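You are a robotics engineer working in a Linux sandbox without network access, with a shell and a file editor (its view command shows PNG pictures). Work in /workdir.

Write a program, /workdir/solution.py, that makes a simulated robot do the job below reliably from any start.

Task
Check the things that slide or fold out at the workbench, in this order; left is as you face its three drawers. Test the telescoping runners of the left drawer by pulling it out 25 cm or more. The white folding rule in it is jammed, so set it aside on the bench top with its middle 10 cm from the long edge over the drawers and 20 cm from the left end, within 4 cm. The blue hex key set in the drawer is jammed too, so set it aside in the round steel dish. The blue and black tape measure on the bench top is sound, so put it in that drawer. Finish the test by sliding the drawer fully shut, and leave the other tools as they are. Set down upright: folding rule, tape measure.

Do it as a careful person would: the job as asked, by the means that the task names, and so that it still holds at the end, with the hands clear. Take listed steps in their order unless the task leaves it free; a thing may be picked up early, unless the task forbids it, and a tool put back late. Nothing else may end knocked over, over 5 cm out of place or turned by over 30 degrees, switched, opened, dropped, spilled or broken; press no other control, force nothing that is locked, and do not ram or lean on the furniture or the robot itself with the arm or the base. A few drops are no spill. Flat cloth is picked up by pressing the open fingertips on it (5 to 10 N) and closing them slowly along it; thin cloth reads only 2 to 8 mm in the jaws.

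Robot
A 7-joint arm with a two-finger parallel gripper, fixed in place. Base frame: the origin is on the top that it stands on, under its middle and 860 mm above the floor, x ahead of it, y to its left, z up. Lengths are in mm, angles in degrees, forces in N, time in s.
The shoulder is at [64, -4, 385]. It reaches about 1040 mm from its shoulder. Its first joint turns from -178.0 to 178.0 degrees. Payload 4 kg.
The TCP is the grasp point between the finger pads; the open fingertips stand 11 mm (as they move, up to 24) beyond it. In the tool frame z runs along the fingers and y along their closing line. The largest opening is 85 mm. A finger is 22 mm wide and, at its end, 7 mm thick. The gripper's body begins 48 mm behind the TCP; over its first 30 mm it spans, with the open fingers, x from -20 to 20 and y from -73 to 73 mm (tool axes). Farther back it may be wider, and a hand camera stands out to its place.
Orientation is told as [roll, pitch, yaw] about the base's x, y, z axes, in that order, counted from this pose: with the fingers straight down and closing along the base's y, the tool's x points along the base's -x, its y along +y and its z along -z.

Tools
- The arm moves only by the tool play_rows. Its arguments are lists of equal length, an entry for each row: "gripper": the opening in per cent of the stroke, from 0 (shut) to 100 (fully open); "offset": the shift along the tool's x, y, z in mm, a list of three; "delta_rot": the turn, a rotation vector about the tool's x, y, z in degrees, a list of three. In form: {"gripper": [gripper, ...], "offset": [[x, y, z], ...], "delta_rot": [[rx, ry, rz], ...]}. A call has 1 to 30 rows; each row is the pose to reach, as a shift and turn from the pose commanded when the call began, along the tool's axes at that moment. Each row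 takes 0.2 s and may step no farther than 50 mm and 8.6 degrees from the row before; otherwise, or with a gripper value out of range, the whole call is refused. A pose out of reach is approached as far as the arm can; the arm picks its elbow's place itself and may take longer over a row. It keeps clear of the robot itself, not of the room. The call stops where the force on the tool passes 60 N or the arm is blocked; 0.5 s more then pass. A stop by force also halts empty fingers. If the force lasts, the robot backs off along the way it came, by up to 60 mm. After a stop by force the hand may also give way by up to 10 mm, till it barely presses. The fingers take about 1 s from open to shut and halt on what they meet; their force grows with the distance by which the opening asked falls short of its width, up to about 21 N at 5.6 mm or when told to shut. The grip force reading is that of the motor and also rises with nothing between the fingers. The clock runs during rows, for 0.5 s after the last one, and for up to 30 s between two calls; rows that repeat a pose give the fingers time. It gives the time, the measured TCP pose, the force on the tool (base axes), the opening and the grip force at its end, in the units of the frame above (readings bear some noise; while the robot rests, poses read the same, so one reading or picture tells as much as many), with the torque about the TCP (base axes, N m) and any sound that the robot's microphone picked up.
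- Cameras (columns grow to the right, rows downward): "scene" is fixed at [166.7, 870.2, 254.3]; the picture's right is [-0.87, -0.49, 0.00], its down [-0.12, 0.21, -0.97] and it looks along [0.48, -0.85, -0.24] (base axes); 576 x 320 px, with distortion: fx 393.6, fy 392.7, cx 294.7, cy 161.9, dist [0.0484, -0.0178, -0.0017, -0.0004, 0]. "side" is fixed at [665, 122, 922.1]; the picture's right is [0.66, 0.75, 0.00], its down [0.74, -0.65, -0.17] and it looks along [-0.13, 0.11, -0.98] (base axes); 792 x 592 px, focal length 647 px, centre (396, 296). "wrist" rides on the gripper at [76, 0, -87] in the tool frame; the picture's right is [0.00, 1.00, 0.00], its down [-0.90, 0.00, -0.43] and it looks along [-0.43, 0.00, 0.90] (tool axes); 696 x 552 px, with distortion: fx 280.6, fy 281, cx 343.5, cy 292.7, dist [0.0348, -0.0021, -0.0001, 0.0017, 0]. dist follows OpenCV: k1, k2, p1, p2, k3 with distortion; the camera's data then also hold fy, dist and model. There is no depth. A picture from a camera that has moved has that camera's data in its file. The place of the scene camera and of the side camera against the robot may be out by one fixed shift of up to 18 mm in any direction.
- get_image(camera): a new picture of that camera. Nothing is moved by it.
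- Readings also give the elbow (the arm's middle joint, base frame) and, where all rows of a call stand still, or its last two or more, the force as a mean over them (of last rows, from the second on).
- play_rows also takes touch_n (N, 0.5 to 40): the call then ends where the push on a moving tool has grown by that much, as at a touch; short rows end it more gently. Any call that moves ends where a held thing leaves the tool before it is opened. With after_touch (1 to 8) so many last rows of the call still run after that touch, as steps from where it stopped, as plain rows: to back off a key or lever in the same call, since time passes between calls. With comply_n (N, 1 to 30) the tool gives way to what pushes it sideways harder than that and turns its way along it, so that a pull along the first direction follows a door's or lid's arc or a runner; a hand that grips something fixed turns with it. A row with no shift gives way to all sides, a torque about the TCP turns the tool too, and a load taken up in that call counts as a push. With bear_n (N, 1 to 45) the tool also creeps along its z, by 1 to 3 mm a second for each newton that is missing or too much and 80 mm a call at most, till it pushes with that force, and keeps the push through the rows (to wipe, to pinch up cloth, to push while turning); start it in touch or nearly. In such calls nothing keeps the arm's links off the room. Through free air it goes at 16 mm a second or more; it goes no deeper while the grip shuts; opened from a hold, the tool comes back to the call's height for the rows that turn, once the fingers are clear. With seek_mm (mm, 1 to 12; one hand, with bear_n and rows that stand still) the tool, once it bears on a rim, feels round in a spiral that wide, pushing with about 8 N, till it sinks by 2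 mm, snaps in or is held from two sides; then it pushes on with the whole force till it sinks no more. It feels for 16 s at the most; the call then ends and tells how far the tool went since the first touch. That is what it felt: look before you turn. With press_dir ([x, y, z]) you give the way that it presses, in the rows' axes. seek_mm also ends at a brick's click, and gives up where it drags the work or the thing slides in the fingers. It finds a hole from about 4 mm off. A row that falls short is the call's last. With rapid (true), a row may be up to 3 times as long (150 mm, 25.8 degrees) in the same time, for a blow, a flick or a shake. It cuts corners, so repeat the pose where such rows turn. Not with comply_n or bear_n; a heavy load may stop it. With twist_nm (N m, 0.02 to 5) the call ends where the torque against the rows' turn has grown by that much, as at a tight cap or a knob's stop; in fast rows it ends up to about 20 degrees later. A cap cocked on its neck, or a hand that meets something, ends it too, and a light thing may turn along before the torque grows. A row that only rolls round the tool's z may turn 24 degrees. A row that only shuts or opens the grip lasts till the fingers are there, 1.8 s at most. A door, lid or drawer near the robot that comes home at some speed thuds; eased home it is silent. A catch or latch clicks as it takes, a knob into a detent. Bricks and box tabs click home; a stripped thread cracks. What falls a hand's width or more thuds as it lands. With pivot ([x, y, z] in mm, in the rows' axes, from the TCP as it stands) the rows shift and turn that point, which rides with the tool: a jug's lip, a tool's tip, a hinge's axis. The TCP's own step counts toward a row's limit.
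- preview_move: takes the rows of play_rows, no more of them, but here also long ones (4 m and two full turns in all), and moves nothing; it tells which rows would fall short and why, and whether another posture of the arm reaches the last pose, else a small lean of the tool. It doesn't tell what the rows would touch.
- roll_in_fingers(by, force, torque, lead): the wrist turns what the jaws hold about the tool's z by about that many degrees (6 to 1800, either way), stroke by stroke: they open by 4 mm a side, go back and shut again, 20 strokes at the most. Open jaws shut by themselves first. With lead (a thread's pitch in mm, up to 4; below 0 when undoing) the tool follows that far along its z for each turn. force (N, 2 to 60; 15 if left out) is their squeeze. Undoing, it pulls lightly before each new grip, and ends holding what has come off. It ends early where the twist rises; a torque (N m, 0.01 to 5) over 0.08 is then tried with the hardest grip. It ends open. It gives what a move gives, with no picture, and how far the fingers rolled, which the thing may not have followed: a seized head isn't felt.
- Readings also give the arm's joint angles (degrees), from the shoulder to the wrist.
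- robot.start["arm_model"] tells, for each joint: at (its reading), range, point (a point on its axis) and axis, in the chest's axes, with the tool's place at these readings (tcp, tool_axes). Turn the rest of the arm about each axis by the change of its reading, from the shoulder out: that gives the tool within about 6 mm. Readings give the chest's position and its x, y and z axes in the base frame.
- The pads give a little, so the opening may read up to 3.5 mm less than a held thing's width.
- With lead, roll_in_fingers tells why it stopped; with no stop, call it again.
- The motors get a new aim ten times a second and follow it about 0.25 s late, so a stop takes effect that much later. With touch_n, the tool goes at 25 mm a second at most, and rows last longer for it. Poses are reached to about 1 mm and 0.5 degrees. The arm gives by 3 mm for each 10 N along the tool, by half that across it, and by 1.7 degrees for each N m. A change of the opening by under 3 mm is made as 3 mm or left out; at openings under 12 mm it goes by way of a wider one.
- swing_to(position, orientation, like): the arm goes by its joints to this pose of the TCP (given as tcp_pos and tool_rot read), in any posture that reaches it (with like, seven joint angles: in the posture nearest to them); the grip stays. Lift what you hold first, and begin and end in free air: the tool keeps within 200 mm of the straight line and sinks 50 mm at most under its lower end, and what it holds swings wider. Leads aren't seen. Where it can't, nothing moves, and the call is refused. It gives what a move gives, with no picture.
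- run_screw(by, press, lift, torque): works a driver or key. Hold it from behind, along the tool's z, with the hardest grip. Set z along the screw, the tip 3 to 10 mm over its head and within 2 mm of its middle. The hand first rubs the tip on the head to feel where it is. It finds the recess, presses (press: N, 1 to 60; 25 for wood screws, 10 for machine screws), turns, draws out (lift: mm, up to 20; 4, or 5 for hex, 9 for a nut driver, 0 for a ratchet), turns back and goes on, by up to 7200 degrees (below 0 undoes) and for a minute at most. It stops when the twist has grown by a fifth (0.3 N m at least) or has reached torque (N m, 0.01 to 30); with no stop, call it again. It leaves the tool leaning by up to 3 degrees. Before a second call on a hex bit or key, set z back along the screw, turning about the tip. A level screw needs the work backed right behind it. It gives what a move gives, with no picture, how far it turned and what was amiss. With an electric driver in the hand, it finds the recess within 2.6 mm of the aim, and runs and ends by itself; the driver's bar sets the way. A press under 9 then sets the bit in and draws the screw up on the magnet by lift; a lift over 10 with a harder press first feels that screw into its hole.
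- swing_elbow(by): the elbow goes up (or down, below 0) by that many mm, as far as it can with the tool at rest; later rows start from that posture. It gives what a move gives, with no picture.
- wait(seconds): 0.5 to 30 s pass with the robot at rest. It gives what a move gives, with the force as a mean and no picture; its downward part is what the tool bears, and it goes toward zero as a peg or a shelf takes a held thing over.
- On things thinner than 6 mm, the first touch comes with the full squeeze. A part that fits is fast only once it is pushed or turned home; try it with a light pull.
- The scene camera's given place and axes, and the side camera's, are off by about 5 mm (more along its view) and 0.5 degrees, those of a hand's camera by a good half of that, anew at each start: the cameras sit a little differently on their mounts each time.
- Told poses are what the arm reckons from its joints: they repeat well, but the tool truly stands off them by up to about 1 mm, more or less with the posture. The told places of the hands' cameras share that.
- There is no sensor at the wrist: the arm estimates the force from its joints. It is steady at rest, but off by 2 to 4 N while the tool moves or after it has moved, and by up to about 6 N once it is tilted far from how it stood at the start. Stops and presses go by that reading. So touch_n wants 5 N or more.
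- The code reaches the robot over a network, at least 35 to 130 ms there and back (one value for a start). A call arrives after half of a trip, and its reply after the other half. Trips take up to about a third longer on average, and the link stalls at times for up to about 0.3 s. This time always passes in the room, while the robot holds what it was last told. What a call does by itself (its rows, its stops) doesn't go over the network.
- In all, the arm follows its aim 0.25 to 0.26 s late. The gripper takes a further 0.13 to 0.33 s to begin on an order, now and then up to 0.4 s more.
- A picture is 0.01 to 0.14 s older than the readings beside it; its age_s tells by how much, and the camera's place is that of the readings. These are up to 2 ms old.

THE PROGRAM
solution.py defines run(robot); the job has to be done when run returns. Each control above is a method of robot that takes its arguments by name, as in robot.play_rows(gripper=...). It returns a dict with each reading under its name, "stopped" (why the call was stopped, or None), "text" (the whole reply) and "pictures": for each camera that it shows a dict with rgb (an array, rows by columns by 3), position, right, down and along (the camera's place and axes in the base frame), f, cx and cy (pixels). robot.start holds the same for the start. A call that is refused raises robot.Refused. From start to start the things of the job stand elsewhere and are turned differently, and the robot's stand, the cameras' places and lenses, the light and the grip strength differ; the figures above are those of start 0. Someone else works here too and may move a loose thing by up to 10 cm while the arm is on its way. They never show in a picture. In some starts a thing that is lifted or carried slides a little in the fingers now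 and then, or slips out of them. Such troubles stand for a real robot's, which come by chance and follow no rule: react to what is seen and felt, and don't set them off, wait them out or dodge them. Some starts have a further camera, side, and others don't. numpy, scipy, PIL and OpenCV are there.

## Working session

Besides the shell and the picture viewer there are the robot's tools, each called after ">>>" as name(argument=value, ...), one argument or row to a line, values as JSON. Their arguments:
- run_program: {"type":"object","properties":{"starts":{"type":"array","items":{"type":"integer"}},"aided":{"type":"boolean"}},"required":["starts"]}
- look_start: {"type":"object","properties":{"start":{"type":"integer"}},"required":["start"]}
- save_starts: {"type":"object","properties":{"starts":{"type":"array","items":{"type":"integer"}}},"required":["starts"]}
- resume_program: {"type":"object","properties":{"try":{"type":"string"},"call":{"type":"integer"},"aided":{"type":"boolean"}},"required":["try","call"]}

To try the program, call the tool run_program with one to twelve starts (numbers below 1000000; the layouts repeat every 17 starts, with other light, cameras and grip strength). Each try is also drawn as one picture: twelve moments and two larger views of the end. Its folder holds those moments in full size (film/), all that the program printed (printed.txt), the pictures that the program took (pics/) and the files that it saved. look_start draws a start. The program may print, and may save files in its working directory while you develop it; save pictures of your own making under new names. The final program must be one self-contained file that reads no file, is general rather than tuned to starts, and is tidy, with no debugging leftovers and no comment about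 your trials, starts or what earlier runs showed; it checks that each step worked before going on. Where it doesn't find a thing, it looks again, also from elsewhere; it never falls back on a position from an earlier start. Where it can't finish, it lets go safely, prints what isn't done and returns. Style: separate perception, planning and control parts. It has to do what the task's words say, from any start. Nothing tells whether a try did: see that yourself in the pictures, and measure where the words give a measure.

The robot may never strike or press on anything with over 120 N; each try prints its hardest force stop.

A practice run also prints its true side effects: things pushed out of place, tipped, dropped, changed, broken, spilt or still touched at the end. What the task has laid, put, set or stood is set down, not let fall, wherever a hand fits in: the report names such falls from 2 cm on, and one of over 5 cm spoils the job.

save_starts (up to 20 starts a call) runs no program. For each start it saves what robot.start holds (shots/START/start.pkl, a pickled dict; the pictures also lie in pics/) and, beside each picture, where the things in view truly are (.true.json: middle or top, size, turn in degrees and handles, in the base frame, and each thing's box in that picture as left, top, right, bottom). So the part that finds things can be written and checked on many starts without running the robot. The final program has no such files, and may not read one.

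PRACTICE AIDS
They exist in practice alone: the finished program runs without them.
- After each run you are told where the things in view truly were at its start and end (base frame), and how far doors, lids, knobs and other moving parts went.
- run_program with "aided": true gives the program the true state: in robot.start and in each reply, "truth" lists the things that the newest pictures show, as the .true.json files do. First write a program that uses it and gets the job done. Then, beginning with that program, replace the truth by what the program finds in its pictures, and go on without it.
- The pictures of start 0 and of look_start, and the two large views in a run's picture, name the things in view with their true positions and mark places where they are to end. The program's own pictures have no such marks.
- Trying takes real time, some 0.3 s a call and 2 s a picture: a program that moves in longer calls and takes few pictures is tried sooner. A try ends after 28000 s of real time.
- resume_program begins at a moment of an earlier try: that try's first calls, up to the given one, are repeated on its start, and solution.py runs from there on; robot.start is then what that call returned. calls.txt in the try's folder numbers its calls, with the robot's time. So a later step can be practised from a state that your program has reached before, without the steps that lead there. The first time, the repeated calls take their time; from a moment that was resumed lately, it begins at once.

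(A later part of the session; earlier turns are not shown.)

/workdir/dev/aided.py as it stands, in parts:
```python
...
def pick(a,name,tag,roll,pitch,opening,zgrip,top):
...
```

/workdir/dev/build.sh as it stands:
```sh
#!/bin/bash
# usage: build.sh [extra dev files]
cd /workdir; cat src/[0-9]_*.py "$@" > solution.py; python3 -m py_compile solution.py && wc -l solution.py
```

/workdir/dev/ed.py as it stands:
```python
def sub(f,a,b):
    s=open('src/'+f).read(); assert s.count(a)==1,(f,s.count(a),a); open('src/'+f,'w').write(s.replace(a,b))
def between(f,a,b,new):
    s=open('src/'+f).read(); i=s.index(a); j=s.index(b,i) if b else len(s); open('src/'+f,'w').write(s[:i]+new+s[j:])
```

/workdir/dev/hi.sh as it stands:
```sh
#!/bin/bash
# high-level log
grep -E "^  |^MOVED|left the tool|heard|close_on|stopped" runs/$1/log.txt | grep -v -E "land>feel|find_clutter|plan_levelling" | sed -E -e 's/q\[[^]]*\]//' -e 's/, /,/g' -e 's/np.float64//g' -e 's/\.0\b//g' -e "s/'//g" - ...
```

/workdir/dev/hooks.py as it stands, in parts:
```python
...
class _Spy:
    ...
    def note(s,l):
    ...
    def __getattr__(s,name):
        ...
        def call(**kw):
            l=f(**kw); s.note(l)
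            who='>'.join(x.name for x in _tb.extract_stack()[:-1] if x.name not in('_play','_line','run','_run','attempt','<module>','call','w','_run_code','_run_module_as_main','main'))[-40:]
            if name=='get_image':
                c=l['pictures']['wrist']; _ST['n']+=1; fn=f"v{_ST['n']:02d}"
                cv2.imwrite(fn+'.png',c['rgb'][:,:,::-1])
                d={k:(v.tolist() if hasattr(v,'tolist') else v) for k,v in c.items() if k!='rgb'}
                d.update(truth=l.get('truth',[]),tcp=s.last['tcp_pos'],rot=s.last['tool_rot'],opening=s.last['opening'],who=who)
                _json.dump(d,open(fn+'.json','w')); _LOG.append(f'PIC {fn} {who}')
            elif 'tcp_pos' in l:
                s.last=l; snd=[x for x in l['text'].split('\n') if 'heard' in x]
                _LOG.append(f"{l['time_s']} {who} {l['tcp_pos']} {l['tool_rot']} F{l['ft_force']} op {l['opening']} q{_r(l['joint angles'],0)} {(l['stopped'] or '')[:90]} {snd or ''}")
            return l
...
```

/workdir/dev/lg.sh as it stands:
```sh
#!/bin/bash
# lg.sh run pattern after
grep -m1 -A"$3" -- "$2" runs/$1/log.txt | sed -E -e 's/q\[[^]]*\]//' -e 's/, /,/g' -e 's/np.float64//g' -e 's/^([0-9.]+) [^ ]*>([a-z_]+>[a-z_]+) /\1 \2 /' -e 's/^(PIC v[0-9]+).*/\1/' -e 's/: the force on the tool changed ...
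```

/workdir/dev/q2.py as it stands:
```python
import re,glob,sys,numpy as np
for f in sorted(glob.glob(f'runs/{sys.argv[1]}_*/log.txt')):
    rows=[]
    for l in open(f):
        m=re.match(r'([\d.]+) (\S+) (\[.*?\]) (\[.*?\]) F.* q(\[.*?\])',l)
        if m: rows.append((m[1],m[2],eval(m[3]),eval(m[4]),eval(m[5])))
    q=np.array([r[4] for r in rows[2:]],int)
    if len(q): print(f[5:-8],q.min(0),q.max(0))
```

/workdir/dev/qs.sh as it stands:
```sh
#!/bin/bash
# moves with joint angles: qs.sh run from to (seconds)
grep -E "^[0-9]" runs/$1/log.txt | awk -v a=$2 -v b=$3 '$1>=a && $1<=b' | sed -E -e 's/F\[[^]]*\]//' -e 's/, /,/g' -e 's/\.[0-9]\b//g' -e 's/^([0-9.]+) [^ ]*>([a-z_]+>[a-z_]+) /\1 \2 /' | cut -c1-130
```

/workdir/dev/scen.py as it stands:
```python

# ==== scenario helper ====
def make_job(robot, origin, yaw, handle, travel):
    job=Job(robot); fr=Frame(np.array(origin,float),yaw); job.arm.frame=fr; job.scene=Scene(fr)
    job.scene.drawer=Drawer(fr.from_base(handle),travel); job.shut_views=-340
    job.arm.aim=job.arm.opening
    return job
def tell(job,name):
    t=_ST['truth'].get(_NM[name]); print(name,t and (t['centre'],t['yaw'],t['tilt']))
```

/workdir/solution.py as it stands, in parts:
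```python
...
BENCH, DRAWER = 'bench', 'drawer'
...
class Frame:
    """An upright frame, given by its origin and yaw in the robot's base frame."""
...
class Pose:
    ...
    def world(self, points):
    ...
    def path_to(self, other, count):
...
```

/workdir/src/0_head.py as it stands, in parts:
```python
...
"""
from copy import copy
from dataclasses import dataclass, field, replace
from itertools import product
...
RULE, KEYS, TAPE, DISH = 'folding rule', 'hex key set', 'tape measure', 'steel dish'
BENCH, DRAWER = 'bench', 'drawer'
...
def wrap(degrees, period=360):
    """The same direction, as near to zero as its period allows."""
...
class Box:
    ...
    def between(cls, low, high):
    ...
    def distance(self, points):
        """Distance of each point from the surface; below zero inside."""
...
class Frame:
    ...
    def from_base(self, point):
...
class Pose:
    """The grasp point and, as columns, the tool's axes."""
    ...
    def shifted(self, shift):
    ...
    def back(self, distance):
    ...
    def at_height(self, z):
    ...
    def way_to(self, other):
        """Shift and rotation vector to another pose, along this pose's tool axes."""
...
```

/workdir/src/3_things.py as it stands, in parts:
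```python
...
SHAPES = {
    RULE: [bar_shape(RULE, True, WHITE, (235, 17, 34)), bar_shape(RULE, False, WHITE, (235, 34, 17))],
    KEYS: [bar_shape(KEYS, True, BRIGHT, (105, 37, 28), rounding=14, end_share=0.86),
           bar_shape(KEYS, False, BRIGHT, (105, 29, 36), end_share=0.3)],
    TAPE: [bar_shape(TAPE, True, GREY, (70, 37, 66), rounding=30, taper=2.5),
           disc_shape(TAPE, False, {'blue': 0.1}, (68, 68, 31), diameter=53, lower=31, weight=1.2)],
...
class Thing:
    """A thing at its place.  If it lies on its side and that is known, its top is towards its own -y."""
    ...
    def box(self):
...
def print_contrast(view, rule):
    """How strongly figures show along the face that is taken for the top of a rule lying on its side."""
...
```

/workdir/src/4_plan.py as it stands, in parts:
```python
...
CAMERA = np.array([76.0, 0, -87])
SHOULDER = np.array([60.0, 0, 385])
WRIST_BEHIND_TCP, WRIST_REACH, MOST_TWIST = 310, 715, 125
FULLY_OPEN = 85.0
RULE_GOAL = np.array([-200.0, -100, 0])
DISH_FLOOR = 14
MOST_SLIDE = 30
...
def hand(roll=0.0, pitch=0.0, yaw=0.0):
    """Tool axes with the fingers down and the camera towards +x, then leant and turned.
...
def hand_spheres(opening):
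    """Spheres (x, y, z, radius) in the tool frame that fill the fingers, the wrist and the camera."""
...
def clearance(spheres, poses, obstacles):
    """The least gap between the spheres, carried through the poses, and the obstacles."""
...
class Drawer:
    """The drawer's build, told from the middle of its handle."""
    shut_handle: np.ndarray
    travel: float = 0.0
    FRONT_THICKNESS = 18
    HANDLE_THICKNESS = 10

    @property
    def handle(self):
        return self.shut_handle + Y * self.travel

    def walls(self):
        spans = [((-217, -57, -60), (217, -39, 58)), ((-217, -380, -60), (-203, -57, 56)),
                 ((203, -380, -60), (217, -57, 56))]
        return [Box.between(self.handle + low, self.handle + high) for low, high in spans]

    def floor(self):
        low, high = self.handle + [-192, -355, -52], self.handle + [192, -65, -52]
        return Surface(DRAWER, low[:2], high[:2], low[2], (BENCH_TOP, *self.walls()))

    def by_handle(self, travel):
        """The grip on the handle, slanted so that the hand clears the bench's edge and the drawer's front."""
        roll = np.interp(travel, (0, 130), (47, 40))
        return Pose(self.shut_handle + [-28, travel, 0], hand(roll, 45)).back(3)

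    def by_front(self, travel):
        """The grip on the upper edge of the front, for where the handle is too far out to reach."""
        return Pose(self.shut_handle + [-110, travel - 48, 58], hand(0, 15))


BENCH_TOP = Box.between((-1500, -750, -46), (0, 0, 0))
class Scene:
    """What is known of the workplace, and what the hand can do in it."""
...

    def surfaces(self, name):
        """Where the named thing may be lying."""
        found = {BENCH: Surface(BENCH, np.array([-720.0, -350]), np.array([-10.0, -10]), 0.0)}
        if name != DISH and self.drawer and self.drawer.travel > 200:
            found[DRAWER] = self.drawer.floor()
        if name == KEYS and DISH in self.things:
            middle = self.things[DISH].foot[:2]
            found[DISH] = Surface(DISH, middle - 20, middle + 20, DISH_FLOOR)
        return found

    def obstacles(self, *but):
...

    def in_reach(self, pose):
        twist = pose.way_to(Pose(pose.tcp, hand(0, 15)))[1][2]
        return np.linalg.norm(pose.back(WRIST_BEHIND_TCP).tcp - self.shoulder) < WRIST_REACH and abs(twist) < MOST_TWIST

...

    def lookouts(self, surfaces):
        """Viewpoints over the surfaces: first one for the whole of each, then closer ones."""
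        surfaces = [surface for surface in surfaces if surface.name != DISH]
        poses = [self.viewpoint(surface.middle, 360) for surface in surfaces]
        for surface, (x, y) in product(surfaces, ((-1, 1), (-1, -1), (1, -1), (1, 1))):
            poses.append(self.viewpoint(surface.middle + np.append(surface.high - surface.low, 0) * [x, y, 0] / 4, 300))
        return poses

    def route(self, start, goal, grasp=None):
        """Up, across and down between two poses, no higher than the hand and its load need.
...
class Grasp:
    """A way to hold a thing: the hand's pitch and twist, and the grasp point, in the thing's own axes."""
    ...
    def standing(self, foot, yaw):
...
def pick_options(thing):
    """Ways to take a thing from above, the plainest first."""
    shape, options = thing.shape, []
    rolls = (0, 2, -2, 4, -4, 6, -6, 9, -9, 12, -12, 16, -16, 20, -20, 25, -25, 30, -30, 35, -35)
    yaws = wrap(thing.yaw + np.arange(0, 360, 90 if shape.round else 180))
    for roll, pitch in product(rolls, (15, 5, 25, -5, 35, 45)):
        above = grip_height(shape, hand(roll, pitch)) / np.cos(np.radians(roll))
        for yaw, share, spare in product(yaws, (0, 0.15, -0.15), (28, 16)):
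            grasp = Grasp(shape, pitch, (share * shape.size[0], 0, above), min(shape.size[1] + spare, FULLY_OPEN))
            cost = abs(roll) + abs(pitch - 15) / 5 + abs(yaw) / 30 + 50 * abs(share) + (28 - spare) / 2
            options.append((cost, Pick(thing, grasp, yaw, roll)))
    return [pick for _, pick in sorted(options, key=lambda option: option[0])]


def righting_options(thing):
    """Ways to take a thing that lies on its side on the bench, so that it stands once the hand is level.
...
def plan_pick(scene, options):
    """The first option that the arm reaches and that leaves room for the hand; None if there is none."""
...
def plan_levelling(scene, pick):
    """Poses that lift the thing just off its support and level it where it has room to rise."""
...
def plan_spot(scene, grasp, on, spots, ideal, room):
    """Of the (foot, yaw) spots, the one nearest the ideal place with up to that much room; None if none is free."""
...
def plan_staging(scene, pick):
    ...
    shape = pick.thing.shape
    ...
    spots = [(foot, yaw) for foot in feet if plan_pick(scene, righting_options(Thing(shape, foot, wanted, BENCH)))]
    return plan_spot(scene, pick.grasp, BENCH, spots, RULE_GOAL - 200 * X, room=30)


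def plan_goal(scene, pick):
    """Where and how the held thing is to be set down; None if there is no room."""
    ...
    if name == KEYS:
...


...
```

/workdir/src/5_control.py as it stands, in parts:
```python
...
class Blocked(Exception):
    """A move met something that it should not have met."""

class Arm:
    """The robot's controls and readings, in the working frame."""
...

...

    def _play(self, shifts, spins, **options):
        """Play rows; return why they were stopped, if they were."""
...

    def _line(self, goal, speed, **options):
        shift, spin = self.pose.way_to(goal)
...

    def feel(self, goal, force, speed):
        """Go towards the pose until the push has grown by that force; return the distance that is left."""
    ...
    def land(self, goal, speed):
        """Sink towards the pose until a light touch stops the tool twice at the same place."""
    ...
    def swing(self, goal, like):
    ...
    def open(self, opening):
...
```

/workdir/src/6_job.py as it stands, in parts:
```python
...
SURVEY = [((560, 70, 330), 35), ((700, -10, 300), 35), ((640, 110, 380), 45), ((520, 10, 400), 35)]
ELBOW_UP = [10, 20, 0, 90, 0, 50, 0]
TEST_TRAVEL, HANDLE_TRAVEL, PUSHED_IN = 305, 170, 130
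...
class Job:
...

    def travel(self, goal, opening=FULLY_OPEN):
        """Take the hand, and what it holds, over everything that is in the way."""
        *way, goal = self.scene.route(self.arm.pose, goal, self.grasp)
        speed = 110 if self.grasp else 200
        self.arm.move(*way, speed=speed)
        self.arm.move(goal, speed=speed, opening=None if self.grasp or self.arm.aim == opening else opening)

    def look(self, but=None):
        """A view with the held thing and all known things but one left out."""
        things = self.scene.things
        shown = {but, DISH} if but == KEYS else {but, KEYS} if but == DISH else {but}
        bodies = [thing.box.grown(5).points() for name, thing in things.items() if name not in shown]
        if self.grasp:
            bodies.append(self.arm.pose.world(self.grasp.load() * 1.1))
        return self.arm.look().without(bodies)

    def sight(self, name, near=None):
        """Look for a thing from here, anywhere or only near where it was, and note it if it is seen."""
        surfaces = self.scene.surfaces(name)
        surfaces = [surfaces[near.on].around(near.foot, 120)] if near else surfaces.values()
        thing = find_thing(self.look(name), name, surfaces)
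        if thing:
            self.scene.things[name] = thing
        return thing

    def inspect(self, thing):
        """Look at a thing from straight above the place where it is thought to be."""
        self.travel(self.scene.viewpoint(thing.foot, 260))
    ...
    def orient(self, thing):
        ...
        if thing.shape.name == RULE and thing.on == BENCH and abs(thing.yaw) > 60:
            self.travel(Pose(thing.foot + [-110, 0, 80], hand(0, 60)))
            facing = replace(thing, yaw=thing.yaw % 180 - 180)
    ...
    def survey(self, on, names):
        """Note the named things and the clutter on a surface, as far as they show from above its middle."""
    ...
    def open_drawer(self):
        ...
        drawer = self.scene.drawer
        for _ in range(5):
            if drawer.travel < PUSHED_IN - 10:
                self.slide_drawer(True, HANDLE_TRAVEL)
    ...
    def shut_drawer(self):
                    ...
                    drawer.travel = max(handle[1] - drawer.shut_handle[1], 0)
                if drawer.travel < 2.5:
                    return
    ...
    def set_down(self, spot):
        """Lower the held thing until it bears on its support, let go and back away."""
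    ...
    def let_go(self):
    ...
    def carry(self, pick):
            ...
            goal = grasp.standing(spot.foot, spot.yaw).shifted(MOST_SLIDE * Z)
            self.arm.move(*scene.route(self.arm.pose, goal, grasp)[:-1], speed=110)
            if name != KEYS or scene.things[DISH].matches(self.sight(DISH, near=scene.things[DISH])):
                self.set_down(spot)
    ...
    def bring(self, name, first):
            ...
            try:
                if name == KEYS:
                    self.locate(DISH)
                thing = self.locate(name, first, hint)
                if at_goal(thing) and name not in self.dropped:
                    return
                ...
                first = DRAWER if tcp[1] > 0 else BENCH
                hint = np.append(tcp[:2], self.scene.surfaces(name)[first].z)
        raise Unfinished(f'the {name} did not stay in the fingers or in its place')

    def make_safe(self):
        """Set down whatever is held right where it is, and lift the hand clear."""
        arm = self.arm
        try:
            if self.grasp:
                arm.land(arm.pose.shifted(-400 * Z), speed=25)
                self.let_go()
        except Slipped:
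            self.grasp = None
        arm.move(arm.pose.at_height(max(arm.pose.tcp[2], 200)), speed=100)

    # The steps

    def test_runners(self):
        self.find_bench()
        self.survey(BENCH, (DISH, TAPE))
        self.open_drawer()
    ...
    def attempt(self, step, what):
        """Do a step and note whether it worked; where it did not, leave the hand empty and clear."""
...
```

```bash
cd /workdir; cp -r src /tmp/src_bak1; cat > /tmp/e.py <<'E'
import sys; sys.path.insert(0,'dev')
from ed import *
sub('0_head.py',"from copy import copy\n","from contextlib import suppress\nfrom copy import copy\n")
# planning
sub('4_plan.py',"WRIST_BEHIND_TCP, WRIST_REACH, MOST_TWIST = 310, 715, 125","WRIST_BEHIND_TCP, MOST_TWIST = 310, 125\nWRIST_NEAREST, WRIST_EASY, WRIST_FARTHEST = 270, 330, 715")
sub('4_plan.py',"[-192, -355, -52]","[-192, -365, -52]")
between('4_plan.py',"    def in_reach(self, pose):","    def lookouts(",'''    def in_reach(self, pose, nearest=WRIST_NEAREST):
        twist = pose.way_to(Pose(pose.tcp, hand(0, 15)))[1][2]
        stretch = np.linalg.norm(pose.back(WRIST_BEHIND_TCP).tcp - self.shoulder)
        return nearest < stretch < WRIST_FARTHEST and abs(twist) < MOST_TWIST

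    def viewpoint(self, point, height):
        """A free pose from which the camera looks down on the point from about that height.

        For a point in the drawer it keeps far enough out to see under the bench's edge.
        """
        tcp = point + Z * height - 25 * X - hand(0, 25) @ CAMERA
        if point[2] < 0:
            tcp[1] = max(tcp[1], 120)
        shifts = sorted(product((0, 40, -40, 80, -80, 120), (0,), range(0, 200, 20)), key=np.linalg.norm)
        for shift, pitch in product(shifts, (25, 15, 35, 5, 45)):
            pose = Pose(tcp + shift, hand(0, pitch))
            if self.in_reach(pose, WRIST_EASY) and clearance(hand_spheres(FULLY_OPEN), [pose], self.obstacles()) > 25:
                return pose
        return Pose(self.shoulder + [550, 0, -100], hand(0, 25))

    def side_view(self, point, side):
        """A pose from which the camera looks at the point aslant, from -x or from +x."""
        if side < 0:
            return self.viewpoint(point - 100 * X, 180)
        return Pose(point + [30, 0, 80], hand(0, 5))

''')
sub('4_plan.py',"product(rolls, (15, 5, 25, -5, 35, 45))","product(rolls, (15, 5, 25, -5, 35, 45, -20, -35))")
sub('4_plan.py','''    if name == KEYS:
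        return Thing(grasp.shape, scene.things[DISH].foot + Z * DISH_FLOOR, 0, DISH)
''','''    if name == KEYS:
        foot = scene.things[DISH].foot + Z * DISH_FLOOR
        return plan_spot(scene, grasp, DISH, [(foot, yaw) for yaw in (0, 45, -45, 90, -90)], foot, room=10)
''')
sub('4_plan.py','''def plan_goal(scene, pick):''','''def plan_refuge(scene, grasp):
    """A free place on the bench for a held thing that can't be brought to its goal."""
    spots = [(np.array([x, y, 0]), -grasp.twist) for x, y in product(range(-640, -100, 40), (-60, -110, -160))]
    return plan_spot(scene, grasp, BENCH, spots, RULE_GOAL - 100 * X, room=40)


def plan_goal(scene, pick):''')
sub('4_plan.py',"spots, RULE_GOAL - 200 * X, room=30)","spots, RULE_GOAL, room=30)")
# control
sub('5_control.py','''class Arm:''','''class OutOfReach(Blocked):
    """A move fell short because the arm's joints came to their ends."""


class Arm:''')
sub('5_control.py','''    def _play(self''','''    @property
    def wound(self):
        """Whether the upper arm or the forearm has rolled far from the plain posture."""
        joints = self.reading['joint angles']
        return max(abs(joints[2]), abs(joints[4])) > 85

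    def _play(self''')
between('5_control.py',"    def _line(self","    def feel(",'''    def _is_at(self, goal, distance, angle):
        shift, spin = self.pose.way_to(goal)
        return np.linalg.norm(shift) <= distance and np.linalg.norm(spin) <= angle

    def _line(self, goal, speed, **options):
        shift, spin = self.pose.way_to(goal)
        rows = int(max(np.linalg.norm(shift) / (speed * self.ROW_TIME), np.linalg.norm(spin) / 7)) + 1
        shares = np.arange(1, min(rows, self.MOST_ROWS) + 1) / rows
        stop = self._play(np.outer(shares, shift), np.outer(shares, spin), **options)
        if 'out of reach' in self.reading['text'] and not self._is_at(goal, 5, 3):
            raise OutOfReach('a pose was out of reach')
        return stop if stop or rows <= self.MOST_ROWS else self._line(goal, speed, **options)

    def move(self, *poses, speed=200, opening=None):
        """Go through the poses in straight lines, at that many mm a second."""
        if opening is not None:
            self.aim = opening
        for goal in poses:
            if opening is not None or not self._is_at(goal, 2, 1):
                stop = self._line(goal, speed)
                if stop and not self._is_at(goal, 10, 10):
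                    raise Blocked(stop)

''')
# job
between('6_job.py',"    def travel(self","    def look(self",'''    def travel(self, goal, opening=FULLY_OPEN):
        """Take the hand, and what it holds, to a pose; unwind the arm where its posture is in the way."""
        if self.arm.wound and not self.grasp:
            self.unwind()
        try:
            self.follow(goal, opening)
        except OutOfReach:
            self.unwind()
            self.follow(goal, opening)

    def follow(self, goal, opening):
        """Go over everything that is in the way, and set the opening of an empty hand on the last stretch."""
        *way, goal = self.scene.route(self.arm.pose, goal, self.grasp)
        speed = 110 if self.grasp else 200
        self.arm.move(*way, speed=speed)
        self.arm.move(goal, speed=speed, opening=None if self.grasp or self.arm.aim == opening else opening)

    def unwind(self):
        """Give the arm its plain posture again, high up at a pose where the wrist is nearly straight."""
        arm = self.arm
        rest = Pose(arm.frame.from_base(REST), hand(0, 45))
        for pose in self.scene.route(arm.pose, rest, self.grasp):
            with suppress(OutOfReach):
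                arm.move(pose, speed=110)
        arm.swing(rest, ELBOW_UP)

''')
sub('6_job.py',"ELBOW_UP = [10, 20, 0, 90, 0, 50, 0]","REST, ELBOW_UP = (560, 70, 330), [10, 20, 0, 90, 0, 50, 0]")
between('6_job.py',"            self.travel(Pose(thing.foot + [-110, 0, 80]","        return thing\n\n    def survey",'''            contrasts = {}
            for side in (-1, 1):
                self.travel(self.scene.side_view(thing.foot, side))
                facing = replace(thing, yaw=wrap(thing.yaw % 180 + 90 * side - 90))
                contrasts[facing] = print_contrast(self.look(RULE), facing)
            return max(contrasts, key=contrasts.get)
''')
sub('6_job.py',"        for _ in range(5):\n            if drawer.travel > HANDLE_TRAVEL:","        for slack in (3, 3, 3, 6, 6, 6):\n            if drawer.travel > HANDLE_TRAVEL:")
sub('6_job.py',"drawer.travel < 2.5:","drawer.travel < slack:")
sub('6_job.py',"            self.arm.move(*scene.route(self.arm.pose, goal, grasp)[:-1], speed=110)\n","            self.travel(scene.route(self.arm.pose, goal, grasp)[-2])\n")
sub('6_job.py','''                hint = np.append(tcp[:2], self.scene.surfaces(name)[first].z)
''','''                hint = np.append(tcp[:2], self.scene.surfaces(name)[first].z)
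            except OutOfReach:
                self.make_safe()
                self.unwind()
''')
between('6_job.py',"    def make_safe(self):","    # The steps",'''    def make_safe(self):
        """Set down whatever is held, on a free part of the bench or else right here, and lift the hand clear."""
        arm = self.arm
        with suppress(Slipped, Blocked, arm.robot.Refused):
            if self.grasp and (spot := plan_refuge(self.scene, self.grasp)):
                self.travel(self.grasp.standing(spot.foot, spot.yaw).shifted(MOST_SLIDE * Z))
                self.set_down(spot)
        with suppress(Slipped, Blocked):
            if self.grasp and arm.held_width:
                arm.land(arm.pose.shifted(-400 * Z), speed=25)
                self.let_go()
        self.grasp = None
        with suppress(Slipped, Blocked):
            arm.move(arm.pose.at_height(max(arm.pose.tcp[2], 200)), speed=100)

''')
E
python3 /tmp/e.py && sed -i "s/{(l\['stopped'\] or '')\[:90\]} {snd or ''}/{(l['stopped'] or '')[:90]} {snd or ''}{' SHORT' if 'out of reach' in l['text'] else ''}/" dev/hooks.py && grep -c SHORT dev/hooks.py
cat > dev/s4.py <<'E'
def _run(robot):
    job=make_job(robot,[972,140,0],0.,[632,167.3,-108.2],296); arm=job.arm
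    job.scene.things[DISH]=Thing(SHAPES[DISH][0],arm.frame.from_base([520,0,0]),0,BENCH)
    job.scene.things[TAPE]=Thing(SHAPES[TAPE][0],arm.frame.from_base([680,-80,0]),0,BENCH)
    if arm.opening<40:
        arm.aim=0; arm.held_width=33; job.grasp=Grasp(SHAPES[RULE][1],15,(0,0,8),62)
        job.make_safe()
    job.attempt(job.set_rule_aside,'rule'); tell(job,RULE); print(job.undone)
E
dev/build.sh dev/hooks.py dev/scen.py dev/s4.py
```

```text
1
1334 solution.py
```

>>> resume_program(
  try="018_start22",
  call=94,
  aided=true,
)

```text
start 22: the program ran to its end; ended at 348 s after 118 calls; force stops 0; side effects: none; picture: runs/020_start22/film.png
truly, at the start (base frame, mm): left bench drawer middle [630.0, -66.0, -130.0], slid to 0.0 (shut 0.0, open 330.0); steel parts dish middle [520.0, 0.0, 21.0], turned 180.0 degrees; tape measure middle [680.0, -80.0, 33.0], turned 180.0 degrees; perch foot with nails middle [760.0, -280.0, 34.0], turned -90.0 degrees; right nail middle [738.0, -362.0, 82.0], slid to 0.0 (shut 0.0, open 24.0); marking pencil middle [481.0, -300.0, 4.0], turned 176.0 degrees; left nail middle [782.0, -362.0, 82.0], slid to 0.0 (shut 0.0, open 24.0); cordless drill middle [604.0, -430.0, 96.0], turned -172.0 degrees; perch foot with screws middle [890.0, -280.0, 34.0], turned -90.0 degrees; short perch rail middle [260.0, -185.0, 19.0], turned -179.0 degrees; sanding block middle [270.0, -335.0, 15.0], turned 174.0 degrees
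truly, at the end (base frame, mm): left bench drawer middle [630.0, 234.0, -130.0], slid to 300.2 (shut 0.0, open 330.0); folding rule middle [768.0, 40.0, 17.0], turned 0.0 degrees; hex key set middle [500.0, 335.0, -147.0], turned 180.0 degrees; steel parts dish middle [520.0, 0.0, 21.0], turned 180.0 degrees; tape measure middle [680.0, -80.0, 33.0], turned 180.0 degrees; perch foot with nails middle [760.0, -280.0, 34.0], turned -90.0 degrees; pliers middle [719.0, 228.0, -153.0], turned 180.0 degrees; perch foot with screws middle [890.0, -280.0, 34.0], turned -90.0 degrees; marking pencil middle [481.0, -300.0, 4.0], turned 176.0 degrees
truly, parts that move: left bench drawer slides from 0 (shut) to 330 (open) mm: 0 at the start, 0 to 300.2 on the way, 300.2 at the end; right nail slides from 0 (shut) to 24 (open) mm: 0 at the start, 0 to 0 on the way, 0 at the end; left nail slides from 0 (shut) to 24 (open) mm: 0 at the start, 0 to 0 on the way, 0 at the end
folding rule ([768.0, 40.0, 17.0], 0.0, 0)
{}
slips 0 pics 15 ['MOVED folding rule [734.0, 80.0, 9.0] -> [803.0, 18.0, 9.0] -180.0 90']
```

```bash
cd /workdir; dev/qs.sh 020_start22 0 200 | awk '{print $1,$2,$3,$4,$7,$8,$NF}'; dev/hi.sh 020_start22
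```

```text
161 follow>move [733,79,106] [-0,14,179] q[-9,64,-35,71,-131,-45,141]  q[-9,64,-35,71,-131,-45,141]
162 follow>move [731,80,45] [0,15,-179] q[-8,69,-32,71,-126,-39,137]  q[-8,69,-32,71,-126,-39,137]
164 land>feel [731,80,34] [0,15,-179] q[-8,70,-32,71,-126,-39,137] stopped mu
165 land>feel [731,79,34] [0,15,-179] q[-8,70,-32,71,-126,-39,137] stopped mu
167 let_go>open [731,79,34] [0,15,-179] q[-8,70,-32,71,-125,-38,137]  q[-8,70,-32,71,-125,-38,137]
168 let_go>move [718,79,83] [0,15,-179] q[-9,65,-35,75,-126,-41,136]  q[-9,65,-35,75,-126,-41,136]
170 make_safe>move [718,79,199] [0,15,-179] q[-12,56,-41,72,-134,-53,143]  q[-12,56,-41,72,-134,-53,143]
172 unwind>move [719,79,330] [0,15,-179] q[-12,49,-46,61,-140,-69,151]  q[-12,49,-46,61,-140,-69,151]
175 unwind>move [559,69,330] [0,44,-179] q[-5,14,-22,128,-70,-16,62]  q[-5,14,-22,128,-70,-16,62]
179 unwind>swing [560,70,329] [0,45,-179] q[43,14,36,130,-1,-6,-10]  q[43,14,36,130,-1,-6,-10]
181 follow>move [675,80,329] [-0,24,179] q[18,30,13,86,-6,40,-4]  q[18,30,13,86,-6,40,-4]
182 follow>move [675,78,148] [0,25,179] q[15,46,9,98,-8,12,-3]  q[15,46,9,98,-8,12,-3]
184 follow>move [674,78,166] [0,25,179] q[15,44,9,97,-8,15,-3]  q[15,44,9,97,-8,15,-3]
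185 follow>move [701,80,167] [0,15,-179] q[13,49,9,79,-8,38,-2]  q[13,49,9,79,-8,38,-2]
186 follow>move [701,80,166] [-0,15,-179] q[13,49,9,79,-8,37,-2]  q[13,49,9,79,-8,37,-2]
188 take>move [720,81,89] [-0,15,-179] q[12,58,8,75,-9,32,-2]  q[12,58,8,75,-9,32,-2]
191 take>move [695,80,184] [-0,15,-179] q[13,47,9,80,-7,39,-2]  q[13,47,9,80,-7,39,-2]
192 follow>move [773,19,185] [0,24,-179] q[5,51,6,74,-8,31,4]  q[5,51,6,74,-8,31,4]
195 follow>move [772,20,150] [-0,25,-179] q[4,54,5,77,-8,24,5]  q[4,54,5,77,-8,24,5]
196 follow>move [749,19,150] [0,24,179] q[5,52,5,82,-8,22,4]  q[5,52,5,82,-8,22,4]
198 follow>move [749,19,165] [0,24,179] q[5,50,6,81,-8,24,4]  q[5,50,6,81,-8,24,4]
199 follow>move [769,18,168] [0,15,-179] q[5,57,7,62,-7,47,3]  q[5,57,7,62,-7,47,3]
  folding rule on bench up=False [737,81,8] yaw 0 score 0.95 true ([734,80,9],-180,90) ERR 3
  plan_pick None
  plan_pick {roll: 0,yaw: 0,pitch: 15,off: [0,0,23],op: (62)}
MOVED folding rule [734,80,9] -> [803,18,9] -180 90
  folding rule on bench up=False [830,20,8] yaw 1 score 0.74 true ([803,18,9],-180,90) ERR 27
  folding rule on bench up=False [806,19,8] yaw 0 score 0.94 true ([803,18,9],-180,90) ERR 3
  folding rule on bench up=False [806,19,8] yaw 0 score 0.94 true ([803,18,9],-180,90) ERR 3
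  plan_pick None
  plan_pick {roll: 0,yaw: 0,pitch: 15,off: [0,0,23],op: (62)}
  folding rule on bench up=False [806,20,8] yaw 1 score 0.91 true ([803,18,9],-180,90) ERR 4
208 close_on>open [805.3,19.9,30.9] [0.3,14.9,-179.7] F[-0.4,-0.1,0.7] op 33.9   
  plan_goal ([-240,-46,0],(-89.99999999999999))
  folding rule on bench up=False [735,97,8] yaw -90 score 0.95 true ([732,96,9],90,90) ERR 3
  print_contrast 0.0025
  print_contrast 0.0108
  plan_pick None
  plan_pick {roll: 0,yaw: -90,pitch: 15,off: [0,0,23],op: (62)}
  folding rule on bench up=False [733,97,8] yaw 90 score 0.81 true ([732,96,9],90,90) ERR 1
246.4 close_on>open [735.1,97,31.6] [0,15.3,90.3] F[0.4,0.6,2.3] op 33.9   
  plan_goal ([-240,-46,0],(90))
  folding rule on bench up=False [735,94,8] yaw -89 score 0.96 true ([732,94,9],-90,90) ERR 3
  print_contrast 0.0145
  print_contrast 0.0018
  plan_pick {roll: -90,yaw: -89,pitch: 45,off: [-82,0,14],op: 45}
289.6 close_on>open [719.5,176.1,9] [-90,-0.4,46] F[1.8,-2.8,1.5] op 17.1   
  folding rule on bench up=True [776,80,17] yaw -0 score 0.95 true ([773,79,17],0,0) ERR 3
  plan_pick None
  plan_pick {roll: 0,yaw: 0,pitch: 15,off: [0,0,16],op: (45)}
  folding rule on bench up=True [775,79,17] yaw 0 score 0.84 true ([773,79,17],0,0) ERR 2
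331.1 close_on>open [776.7,79.6,32.8] [-0.1,14.9,179.9] F[-0.1,1.1,1.1] op 16.8   
  plan_goal ([-200,-100,0],0)
  folding rule on bench up=True [772,40,17] yaw 0 score 0.95 true ([768,40,17],0,0) ERR 4
```

```bash
cd /workdir; dev/qs.sh 020_start22 270 322 | awk '{print $1,$2,$3,$4,$7,$8,$NF}' | sed -E 's/(q\[[^]]*\]) +q\[.*/\1/'
```

```text
271 follow>move [578,95,149] [-0,25,179] q[20,39,9,116,10,1,-24]
272 follow>move [578,94,88] [0,24,-179] q[22,48,11,116,9,-7,-25]
274 follow>move [764,94,87] [-0,4,-179] q[6,71,-6,43,7,62,-10]
274 follow>move [766,94,81] [0,5,179] q[6,72,-6,43,8,60,-11]
277 follow>move [692,183,80] [-0,15,-179] q[18,59,-1,76,10,31,-26]
281 follow>move [619,273,79] [-89,0,46] q[64,97,22,51,-120,-84,-53]
283 follow>move [619,273,10] [-90,0,46] q[62,108,21,36,-120,-88,-50]
285 take>move [677,216,8] [-90,0,46] q[56,108,25,39,-118,-80,-52]
288 take>feel [719,175,7] [-90,-0,46] q[50,108,27,38,-115,-77,-52]
289 close_on>open [719,176,9] [-90,-0,46] q[50,108,27,38,-115,-76,-53]
292 carry>move [720,175,69] [-89,0,45] q[53,99,28,51,-114,-73,-54]
295 carry>move [730,175,70] [-19,43,77] q[33,97,-3,2,-133,-96,52] SHORT SHORT
299 follow>move [690,80,70] [0,45,-179] q[6,60,-6,110,-18,-36,12]
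300 follow>move [691,79,60] [0,44,-179] q[6,61,-6,109,-18,-37,12]
303 land>feel [690,78,28] [0,45,-180] q[6,66,-7,108,-16,-41,10] stopped much
304 land>feel [690,79,28] [0,45,-180] q[6,66,-6,108,-16,-41,10] stopped much
306 let_go>open [690,79,29] [-0,45,179] q[6,66,-6,108,-16,-40,10]
307 let_go>move [655,79,64] [-0,45,179] q[6,60,-7,116,-17,-43,10]
309 make_safe>move [655,79,200] [-0,44,179] q[10,39,-3,118,-24,-24,14]
312 unwind>move [655,80,328] [-0,44,179] q[28,24,21,113,-33,0,21]
313 unwind>move [559,70,330] [0,45,-179] q[35,13,25,129,-34,-7,22]
316 unwind>swing [559,69,329] [0,45,-179] q[43,14,35,130,-5,-6,-6]
318 follow>move [714,80,330] [-0,24,179] q[17,35,14,78,-8,44,-2]
320 follow>move [715,78,148] [0,25,180] q[14,49,10,89,-11,18,0]
322 follow>move [715,79,167] [0,25,-180] q[14,47,10,88,-10,20,-0]
```

```bash
cd /workdir; cat > /tmp/e.py <<'E'
import sys; sys.path.insert(0,'dev')
from ed import *
between('4_plan.py',"def plan_levelling(scene, pick):","def plan_spot(",'''def plan_levelling(scene, pick):
    """Poses that lift the thing just off its support and level it where it has room to rise."""
    thing, grasp, yaw = pick.thing, pick.grasp, pick.yaw
    obstacles, spheres = scene.obstacles(thing.on), grasp.spheres()
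    lifted = pick.pose.shifted(6 * Z)
    if pick.rights:
        obstacles.append(BENCH_TOP)
        if not all(map(scene.in_reach, lifted.path_to(grasp.standing(thing.foot, yaw), 5))):
            yaw = -grasp.twist
    shifts = sorted(product(range(-64, 65, 8), repeat=2), key=np.linalg.norm)
    for rise, shift in product((40, 80, 120) if pick.rights else (8, 40, 80, 120), shifts):
        level = grasp.standing(thing.foot + [*shift, rise], yaw)
        if (clearance(spheres, [level.shifted(Z * z) for z in range(0, 200, 20)], obstacles) >= 6
                and clearance(spheres, lifted.at_height(level.tcp[2]).path_to(level, 9), obstacles) >= 0):
            return [lifted, level] if rise == 8 else [lifted.at_height(level.tcp[2]), level]
    return [lifted.shifted(150 * Z), grasp.standing(thing.foot + 156 * Z, yaw)]


''')
E
python3 /tmp/e.py; dev/build.sh; cat > dev/t15.py <<'E'
import sys; sys.path.insert(0,'.')
from solution import *
import time
for hx in (580,630,680):
    fr=Frame(np.array([hx+340.,140,0]),0); sc=Scene(fr); sc.drawer=Drawer(fr.from_base([hx,167,-108]),300)
    sc.things[DISH]=Thing(SHAPES[DISH][0],fr.from_base([hx-110,0,0]),0,BENCH)
    sc.things[TAPE]=Thing(SHAPES[TAPE][0],fr.from_base([hx+50,-80,0]),0,BENCH)
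    for name in (RULE,TAPE):
        if name==TAPE: del sc.things[TAPE]; sc.things[RULE]=Thing(SHAPES[RULE][0],RULE_GOAL,0,BENCH)
        th=Thing(SHAPES[name][1],np.array([-250.,-100 if name==RULE else -220,0]),0 if name==RULE else 150,BENCH)
        t=time.time(); pick=plan_pick(sc,pick_options(th)); spot=plan_goal(sc,pick)
        st=Thing(th.shape,spot.foot,-90 if name==RULE else 180,BENCH); p=plan_pick(sc,righting_options(st)); lv=plan_levelling(sc,p)
        s=[round(np.linalg.norm(q.back(310).tcp-sc.shoulder)) for q in lv[0].path_to(lv[1],5)]
        print(hx,name,spot.foot,spot.yaw,p.grasp.pitch,[q.tcp.round() for q in lv],s,round(np.linalg.norm(lv[0].way_to(lv[1])[1])),round(time.time()-t,1))
        if name==RULE:
            sc.things[RULE]=st
            for side in (-1,1): v=sc.side_view(st.foot,side); print('   ',side,(v.world(CAMERA)-st.foot).round(),sc.in_reach(v),round(clearance(hand_spheres(85),[v],sc.obstacles())))
            del sc.things[RULE]
    for dx in (0,-50,-100):
        sc.things[DISH]=Thing(SHAPES[DISH][0],fr.from_base([hx-110+dx,0,0]),0,BENCH)
        v=sc.viewpoint(sc.things[DISH].foot,260); th=Thing(SHAPES[KEYS][0],fr.from_base([hx-130,335,-161]),0,DRAWER); pick=plan_pick(sc,pick_options(th))
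        print('  dish',dx,(v.world(CAMERA)-sc.things[DISH].foot).round(),np.degrees(np.arcsin(v.tool[0,2])).round(),plan_goal(sc,pick).yaw)
    th=Thing(SHAPES[TAPE][1],fr.from_base([hx-44,120,-161]),0,DRAWER); t=time.time(); p=plan_pick(sc,pick_options(th)); print('  under',p and (p.roll,p.yaw,p.grasp.pitch),p and [q.tcp.round() for q in plan_levelling(sc,p)],round(time.time()-t,1))
E
python3 dev/t15.py
```

```text
1262 solution.py
580 folding rule [-200.   -45.5    0. ] -90.0 45 [array([-214.,   36.,   71.]), array([-282.,  -46.,   71.])] [661, 552, 452, 388, 384] 120 0.2
    -1 [-125.    0.  180.] True 28
    1 [ 98.   0. 173.] True 52
580 tape measure [-340.   -45.5    0. ] 0.0 -35 [array([-340.,  -42.,   76.]), array([-340.,  -54.,   76.])] [641, 584, 540, 520, 531] 90 0.1
  dish 0 [ 11.   0. 242.] 5.0 0
  dish -50 [ 51.   0. 282.] 5.0 0
  dish -100 [ 91.   0. 302.] 5.0 90
  under (0, np.float64(90.0), -35) [array([-384.,  -10., -129.]), array([-384.,   54., -127.])] 1.2
630 folding rule [-240.   -45.5    0. ] -90.0 45 [array([-254.,   36.,   71.]), array([-322.,  -46.,   71.])] [668, 559, 459, 396, 393] 120 0.2
    -1 [-125.    0.  200.] True 33
    1 [ 98.   0. 173.] True 52
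630 tape measure [-580.   -45.5    0. ] 0.0 -25 [array([-580.,  -42.,   76.]), array([-580.,  -54.,   76.])] [533, 456, 385, 338, 334] 90 0.1
  dish 0 [ 11.   0. 242.] 5.0 0
  dish -50 [ 11.   0. 242.] 5.0 0
  dish -100 [ 51.   0. 282.] 5.0 0
  under (0, np.float64(90.0), -35) [array([-384.,  -10., -129.]), array([-384.,   54., -127.])] 1.1
680 folding rule [-280.   -45.5    0. ] -90.0 45 [array([-294.,   36.,   71.]), array([-362.,  -46.,   71.])] [675, 566, 466, 405, 402] 120 0.2
    -1 [-125.    0.  200.] True 33
    1 [ 98.   0. 173.] True 52
680 tape measure [-580.   -45.5    0. ] 0.0 -25 [array([-580.,  -42.,   76.]), array([-580.,  -54.,   76.])] [565, 493, 429, 387, 384] 90 0.1
  dish 0 [ -6.   0. 253.] 15.0 0
  dish -50 [ 11.   0. 242.] 5.0 0
  dish -100 [ 11.   0. 242.] 5.0 0
  under (0, np.float64(90.0), -35) [array([-384.,  -10., -129.]), array([-384.,   54., -127.])] 1.0
```

```bash
cd /workdir; cat > /tmp/e.py <<'E'
import sys; sys.path.insert(0,'dev')
from ed import *
sub('4_plan.py',"range(-64, 65, 8), repeat=2","range(-96, 97, 8), repeat=2")
sub('4_plan.py',"    return [lifted.shifted(150 * Z), grasp.standing(thing.foot + 156 * Z, yaw)]\n","    return [lifted, lifted.back(140), Pose(lifted.back(140).tcp, grasp.standing(thing.foot, yaw).tool)]\n")
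E
python3 /tmp/e.py; grep -B3 -A2 "INJECT tape" runs/018_start21/log.txt | cut -c1-130; 
cat > dev/s4.py <<'E'
def _run(robot):
    job=make_job(robot,[974,140,0],0.,[634,165,-107],296); arm=job.arm
    job.scene.things[DISH]=Thing(SHAPES[DISH][0],arm.frame.from_base([524,0,0]),0,BENCH)
    job.scene.things[RULE]=Thing(SHAPES[RULE][0],RULE_GOAL,0,BENCH)
    arm.open(40); job.survey(DRAWER,()); job.dropped.add(TAPE)
    job.attempt(job.put_tape_in_drawer,'tape'); tell(job,TAPE); job.attempt(job.shut_drawer,'shut'); print(job.undone)
E
dev/build.sh dev/hooks.py dev/scen.py dev/s4.py
```

```text
179.6 ape_in_drawer>bring>carry>_inj_move>open [587.5, 214.6, 130.0] [22.8, 14.9, -179.1] F[2.0, 0.9, 0.7] op 50.4 q[46.0, 55.0, 1
181.1 ape_in_drawer>bring>carry>_inj_move>move [587.0, 214.9, 131.1] [-0.1, 15.0, -179.6] F[1.5, -1.2, -0.9] op 50.4 q[27.0, 46.0,
182.7 ape_in_drawer>bring>carry>_inj_move>open [587.1, 215.0, 130.5] [-0.2, 14.9, -179.6] F[1.7, -1.1, -1.3] op 0.0 q[27.0, 46.0, 
  INJECT tape measure f=0.8 tilt -22
184.3 put_tape_in_drawer>bring>open [587.1, 215.0, 130.5] [-0.2, 14.9, -179.6] F[1.7, -1.1, -1.3] op 42.5 q[27.0, 46.0, 2.0, 96.0,
185.4 rawer>bring>locate>travel>_inj_move>move [529.8, 215.5, 130.5] [0.2, 25.2, -179.5] F[1.4, -0.1, 0.7] op 42.5 q[46.0, 42.0, 2
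1336 solution.py
```

```bash
cd /workdir; grep " 184.3 " runs/018_start21/calls.txt
```

```text
124 184.3 s play_rows
```

>>> resume_program(
  try="018_start21",
  call=124,
  aided=true,
)

```text
start 21: the program ran to its end; ended at 273 s after 57 calls; force stops 0; side effects: tape tipped; tape was dropped, not set down; tape measure was let fall 27 cm into its place; picture: runs/021_start21/film.png
truly, at the start (base frame, mm): left bench drawer middle [630.0, -66.0, -130.0], slid to 0.0 (shut 0.0, open 330.0); steel parts dish middle [520.0, 0.0, 21.0], turned 180.0 degrees; tape measure middle [680.0, -80.0, 33.0], turned 180.0 degrees; marking pencil middle [481.0, -300.0, 4.0], turned 176.0 degrees; drill chuck middle [519.0, -442.0, 165.0], turned to 0.0 degrees (shut 0.0, open 360.0); drill direction switch middle [617.0, -424.0, 140.0], slid to 0.0 (shut 0.0, open 8.0); short perch rail middle [260.0, -185.0, 19.0], turned -179.0 degrees; drill trigger middle [588.0, -432.0, 121.0], slid to -0.0 (shut 0.0, open 8.0); cordless drill middle [604.0, -430.0, 96.0], turned -172.0 degrees; perch foot with nails middle [760.0, -280.0, 34.0], turned -90.0 degrees; sanding block middle [270.0, -335.0, 15.0], turned 174.0 degrees
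truly, at the end (base frame, mm): left bench drawer middle [630.0, -66.0, -130.0], slid to 0.0 (shut 0.0, open 330.0); folding rule middle [768.0, 38.0, 17.0], turned -180.0 degrees; hex key set middle [518.0, -1.0, 28.0], turned -180.0 degrees; steel parts dish middle [520.0, 0.0, 21.0], turned 180.0 degrees; tape measure middle [586.0, -176.0, -145.0], turned 145.0 degrees
truly, parts that move: left bench drawer slides from 0 (shut) to 330 (open) mm: 0 at the start, 0 to 295.7 on the way, 0 at the end; drill chuck turns from 0 (shut) to 360 (open) degrees: 0 at the start, 0 to 0 on the way, 0 at the end; drill direction switch slides from 0 (shut) to 8 (open) mm: 0 at the start, 0 to 0 on the way, 0 at the end; drill trigger slides from 0 (shut) to 8 (open) mm: -0 at the start, -0 to -0 on the way, -0 at the end; middle bench drawer slides from 0 (shut) to 330 (open) mm: 0 at the start, 0 to 0 on the way, 0 at the end; right nail slides from 0 (shut) to 24 (open) mm: 0 at the start, 0 to 0 on the way, 0 at the end; left nail slides from 0 (shut) to 24 (open) mm: 0 at the start, 0 to 0 on the way, 0 at the end
tape measure ([586.0, 120.0, -145.0], 145.0, 90)
{'tape': Unfinished('there is no room to grip the tape measure')}
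slips 0 pics 10 []
```

```bash
cd /workdir; dev/hi.sh 021_start21; grep -c SHORT runs/021_start21/log.txt; python3 dev/q2.py 021
```

```text
  tape measure NONE true ([586,120,-145],145,90)
  tape measure on drawer up=True [593,130,-126] yaw 25 score 0.71 true ([586,120,-145],145,90) ERR 12
  tape measure on drawer up=False [590,116,-144] yaw 0 score 1.17 true ([586,120,-145],145,90) ERR 5
  tape_yaw -30
  plan_pick None
  plan_pick None
216.3 close_on>open [523.7,415.6,-48.8] [-0.2,15.1,-180] F[0,2.2,-1.6] op 18   
230.9 close_on>open [603.8,298.4,-105.3] [49.8,32.6,-147.1] F[0.8,-2,0.4] op 10.1   
239.3 slide_drawer>feel [603.6,169.7,-106] [56.5,28.9,-143.4] F[2.3,0.3,3] op 10.1  stopped in row 27 TOUCH
  find_handle [632.6,170.8,-104.4]
256 close_on>open [603.3,170.8,-104.9] [56.3,28.8,-143.9] F[-0.4,-3,5.6] op 10.1   
  find_handle [633.5,167.9,-106.5]
0
021_start21 [-16  24 -12  52   3 -12 -71] [ 88 110  56 117  15  66  -2]
```

```bash
cd /workdir; dev/lg.sh 021_start21 "^256" 5; python3 - <<'E'
import sys; sys.path.insert(0,'dev')
from ed import *
sub('4_plan.py',"(15, 5, 25, -5, 35, 45, -20, -35)","(15, 5, 25, -5, 35, 45, -20, -35, -50)")
E
dev/build.sh dev/hooks.py dev/scen.py dev/s4.py
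```

```text
256.0 close_on>open [603.3,170.8,-104.9] [56.3,28.8,-143.9] F[-0.4,-3.0,5.6] op 10.1   
256.8 slide_drawer>move [603.4,172.2,-105.2] [56.5,28.6,-143.9] F[-1.2,-6.6,5.9] op 10.1   
261.4 slide_drawer>feel [603.4,170.5,-105.0] [55.8,29.6,-143.5] F[-3.1,7.5,6.7] op 10.1   
263.5 slide_drawer>open [603.4,170.6,-105.1] [55.8,29.6,-143.5] F[0.9,-2.2,2.6] op 38.4   
265.3 slide_drawer>move [547.7,199.0,-68.2] [56.3,29.8,-144.0] F[1.8,-0.1,1.1] op 38.4   
266.9 follow>move [548.7,198.7,120.2] [56.1,29.7,-144.1] F[0.8,-1.0,0.9] op 38.4   
1336 solution.py
```

>>> resume_program(
  try="018_start21",
  call=124,
  aided=true,
)

```text
start 21: the program ran to its end; ended at 252 s after 42 calls; force stops 0; side effects: tape tipped; tape was dropped, not set down; tape measure was let fall 27 cm into its place; picture: runs/022_start21/film.png
truly, at the start (base frame, mm): left bench drawer middle [630.0, -66.0, -130.0], slid to 0.0 (shut 0.0, open 330.0); steel parts dish middle [520.0, 0.0, 21.0], turned 180.0 degrees; tape measure middle [680.0, -80.0, 33.0], turned 180.0 degrees; marking pencil middle [481.0, -300.0, 4.0], turned 176.0 degrees; drill chuck middle [519.0, -442.0, 165.0], turned to 0.0 degrees (shut 0.0, open 360.0); drill direction switch middle [617.0, -424.0, 140.0], slid to 0.0 (shut 0.0, open 8.0); short perch rail middle [260.0, -185.0, 19.0], turned -179.0 degrees; drill trigger middle [588.0, -432.0, 121.0], slid to -0.0 (shut 0.0, open 8.0); cordless drill middle [604.0, -430.0, 96.0], turned -172.0 degrees; perch foot with nails middle [760.0, -280.0, 34.0], turned -90.0 degrees; sanding block middle [270.0, -335.0, 15.0], turned 174.0 degrees
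truly, at the end (base frame, mm): left bench drawer middle [630.0, -66.0, -130.0], slid to -0.0 (shut 0.0, open 330.0); folding rule middle [768.0, 38.0, 17.0], turned -180.0 degrees; hex key set middle [518.0, -1.0, 28.0], turned -180.0 degrees; steel parts dish middle [520.0, 0.0, 21.0], turned 180.0 degrees; tape measure middle [586.0, -176.0, -145.0], turned 145.0 degrees; pliers middle [719.0, -73.0, -153.0], turned 180.0 degrees
truly, parts that move: left bench drawer slides from 0 (shut) to 330 (open) mm: 0 at the start, 0 to 295.7 on the way, -0 at the end; drill chuck turns from 0 (shut) to 360 (open) degrees: 0 at the start, 0 to 0 on the way, 0 at the end; drill direction switch slides from 0 (shut) to 8 (open) mm: 0 at the start, 0 to 0 on the way, 0 at the end; drill trigger slides from 0 (shut) to 8 (open) mm: -0 at the start, -0 to -0 on the way, -0 at the end; right nail slides from 0 (shut) to 24 (open) mm: 0 at the start, 0 to 0 on the way, 0 at the end; left nail slides from 0 (shut) to 24 (open) mm: 0 at the start, 0 to 0 on the way, 0 at the end
tape measure ([586.0, 120.0, -145.0], 145.0, 90)
{'tape': Unfinished('there is no room to grip the tape measure')}
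slips 0 pics 8 []
```

```bash
cd /workdir; dev/hi.sh 022_start21; grep -c SHORT runs/022_start21/log.txt; python3 dev/q2.py 022
```

```text
  tape measure NONE true ([586,120,-145],145,90)
  tape measure on drawer up=True [593,135,-126] yaw -46 score 0.70 true ([586,120,-145],145,90) ERR 17
  tape measure on drawer up=False [589,116,-144] yaw 0 score 1.17 true ([586,120,-145],145,90) ERR 5
  tape_yaw -30
  plan_pick None
  plan_pick None
218.5 close_on>open [522.7,415.6,-48.3] [0,14.8,179.9] F[1.1,3.1,-1.5] op 18   
232.8 close_on>open [603.5,298.3,-106.2] [49.7,32.6,-147.3] F[1.3,0.8,2.6] op 9.6   
241 slide_drawer>feel [603.5,169.5,-106.2] [55.7,29.4,-143.6] F[2.3,1.1,1.5] op 9.6  stopped in row 26 TOUCH
  find_handle [634.8,166.6,-107.1]
0
022_start21 [-16  24 -12  53   4 -12 -70] [ 88 110  56 117  14  66  -2]
```

```bash
cd /workdir; grep find_clutter runs/022_start21/log.txt | cut -c1-300; python3 - <<'E'
import sys; sys.path.insert(0,'dev')
from ed import *
sub('4_plan.py','''    def surfaces(self, name):''','''    def note(self, thing):
        """Take in a sighting.  Clutter that was seen in its very place was the thing itself."""
        self.things[thing.shape.name] = thing
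        self.clutter[thing.on] = [box for box in self.clutter.get(thing.on, []) if thing.box.distance(box.centre) > 8]

    def surfaces(self, name):''')
sub('6_job.py','''        if thing:
            self.scene.things[name] = thing
''','''        if thing:
            self.scene.note(thing)
''')
E
dev/build.sh dev/hooks.py dev/scen.py dev/s4.py
```

```text
  find_clutter [([-247.0, 71.0, -149.0], [173.0, 56.0, 20.0]), ([-373.0, -17.0, -149.0], [72.0, 77.0, 20.0])] [0.0s]
  find_clutter [([-250.0, 79.0, -149.0], [60.0, 174.0, 20.0]), ([-376.0, -12.0, -149.0], [69.0, 78.0, 20.0])] [0.0s]
1341 solution.py
```

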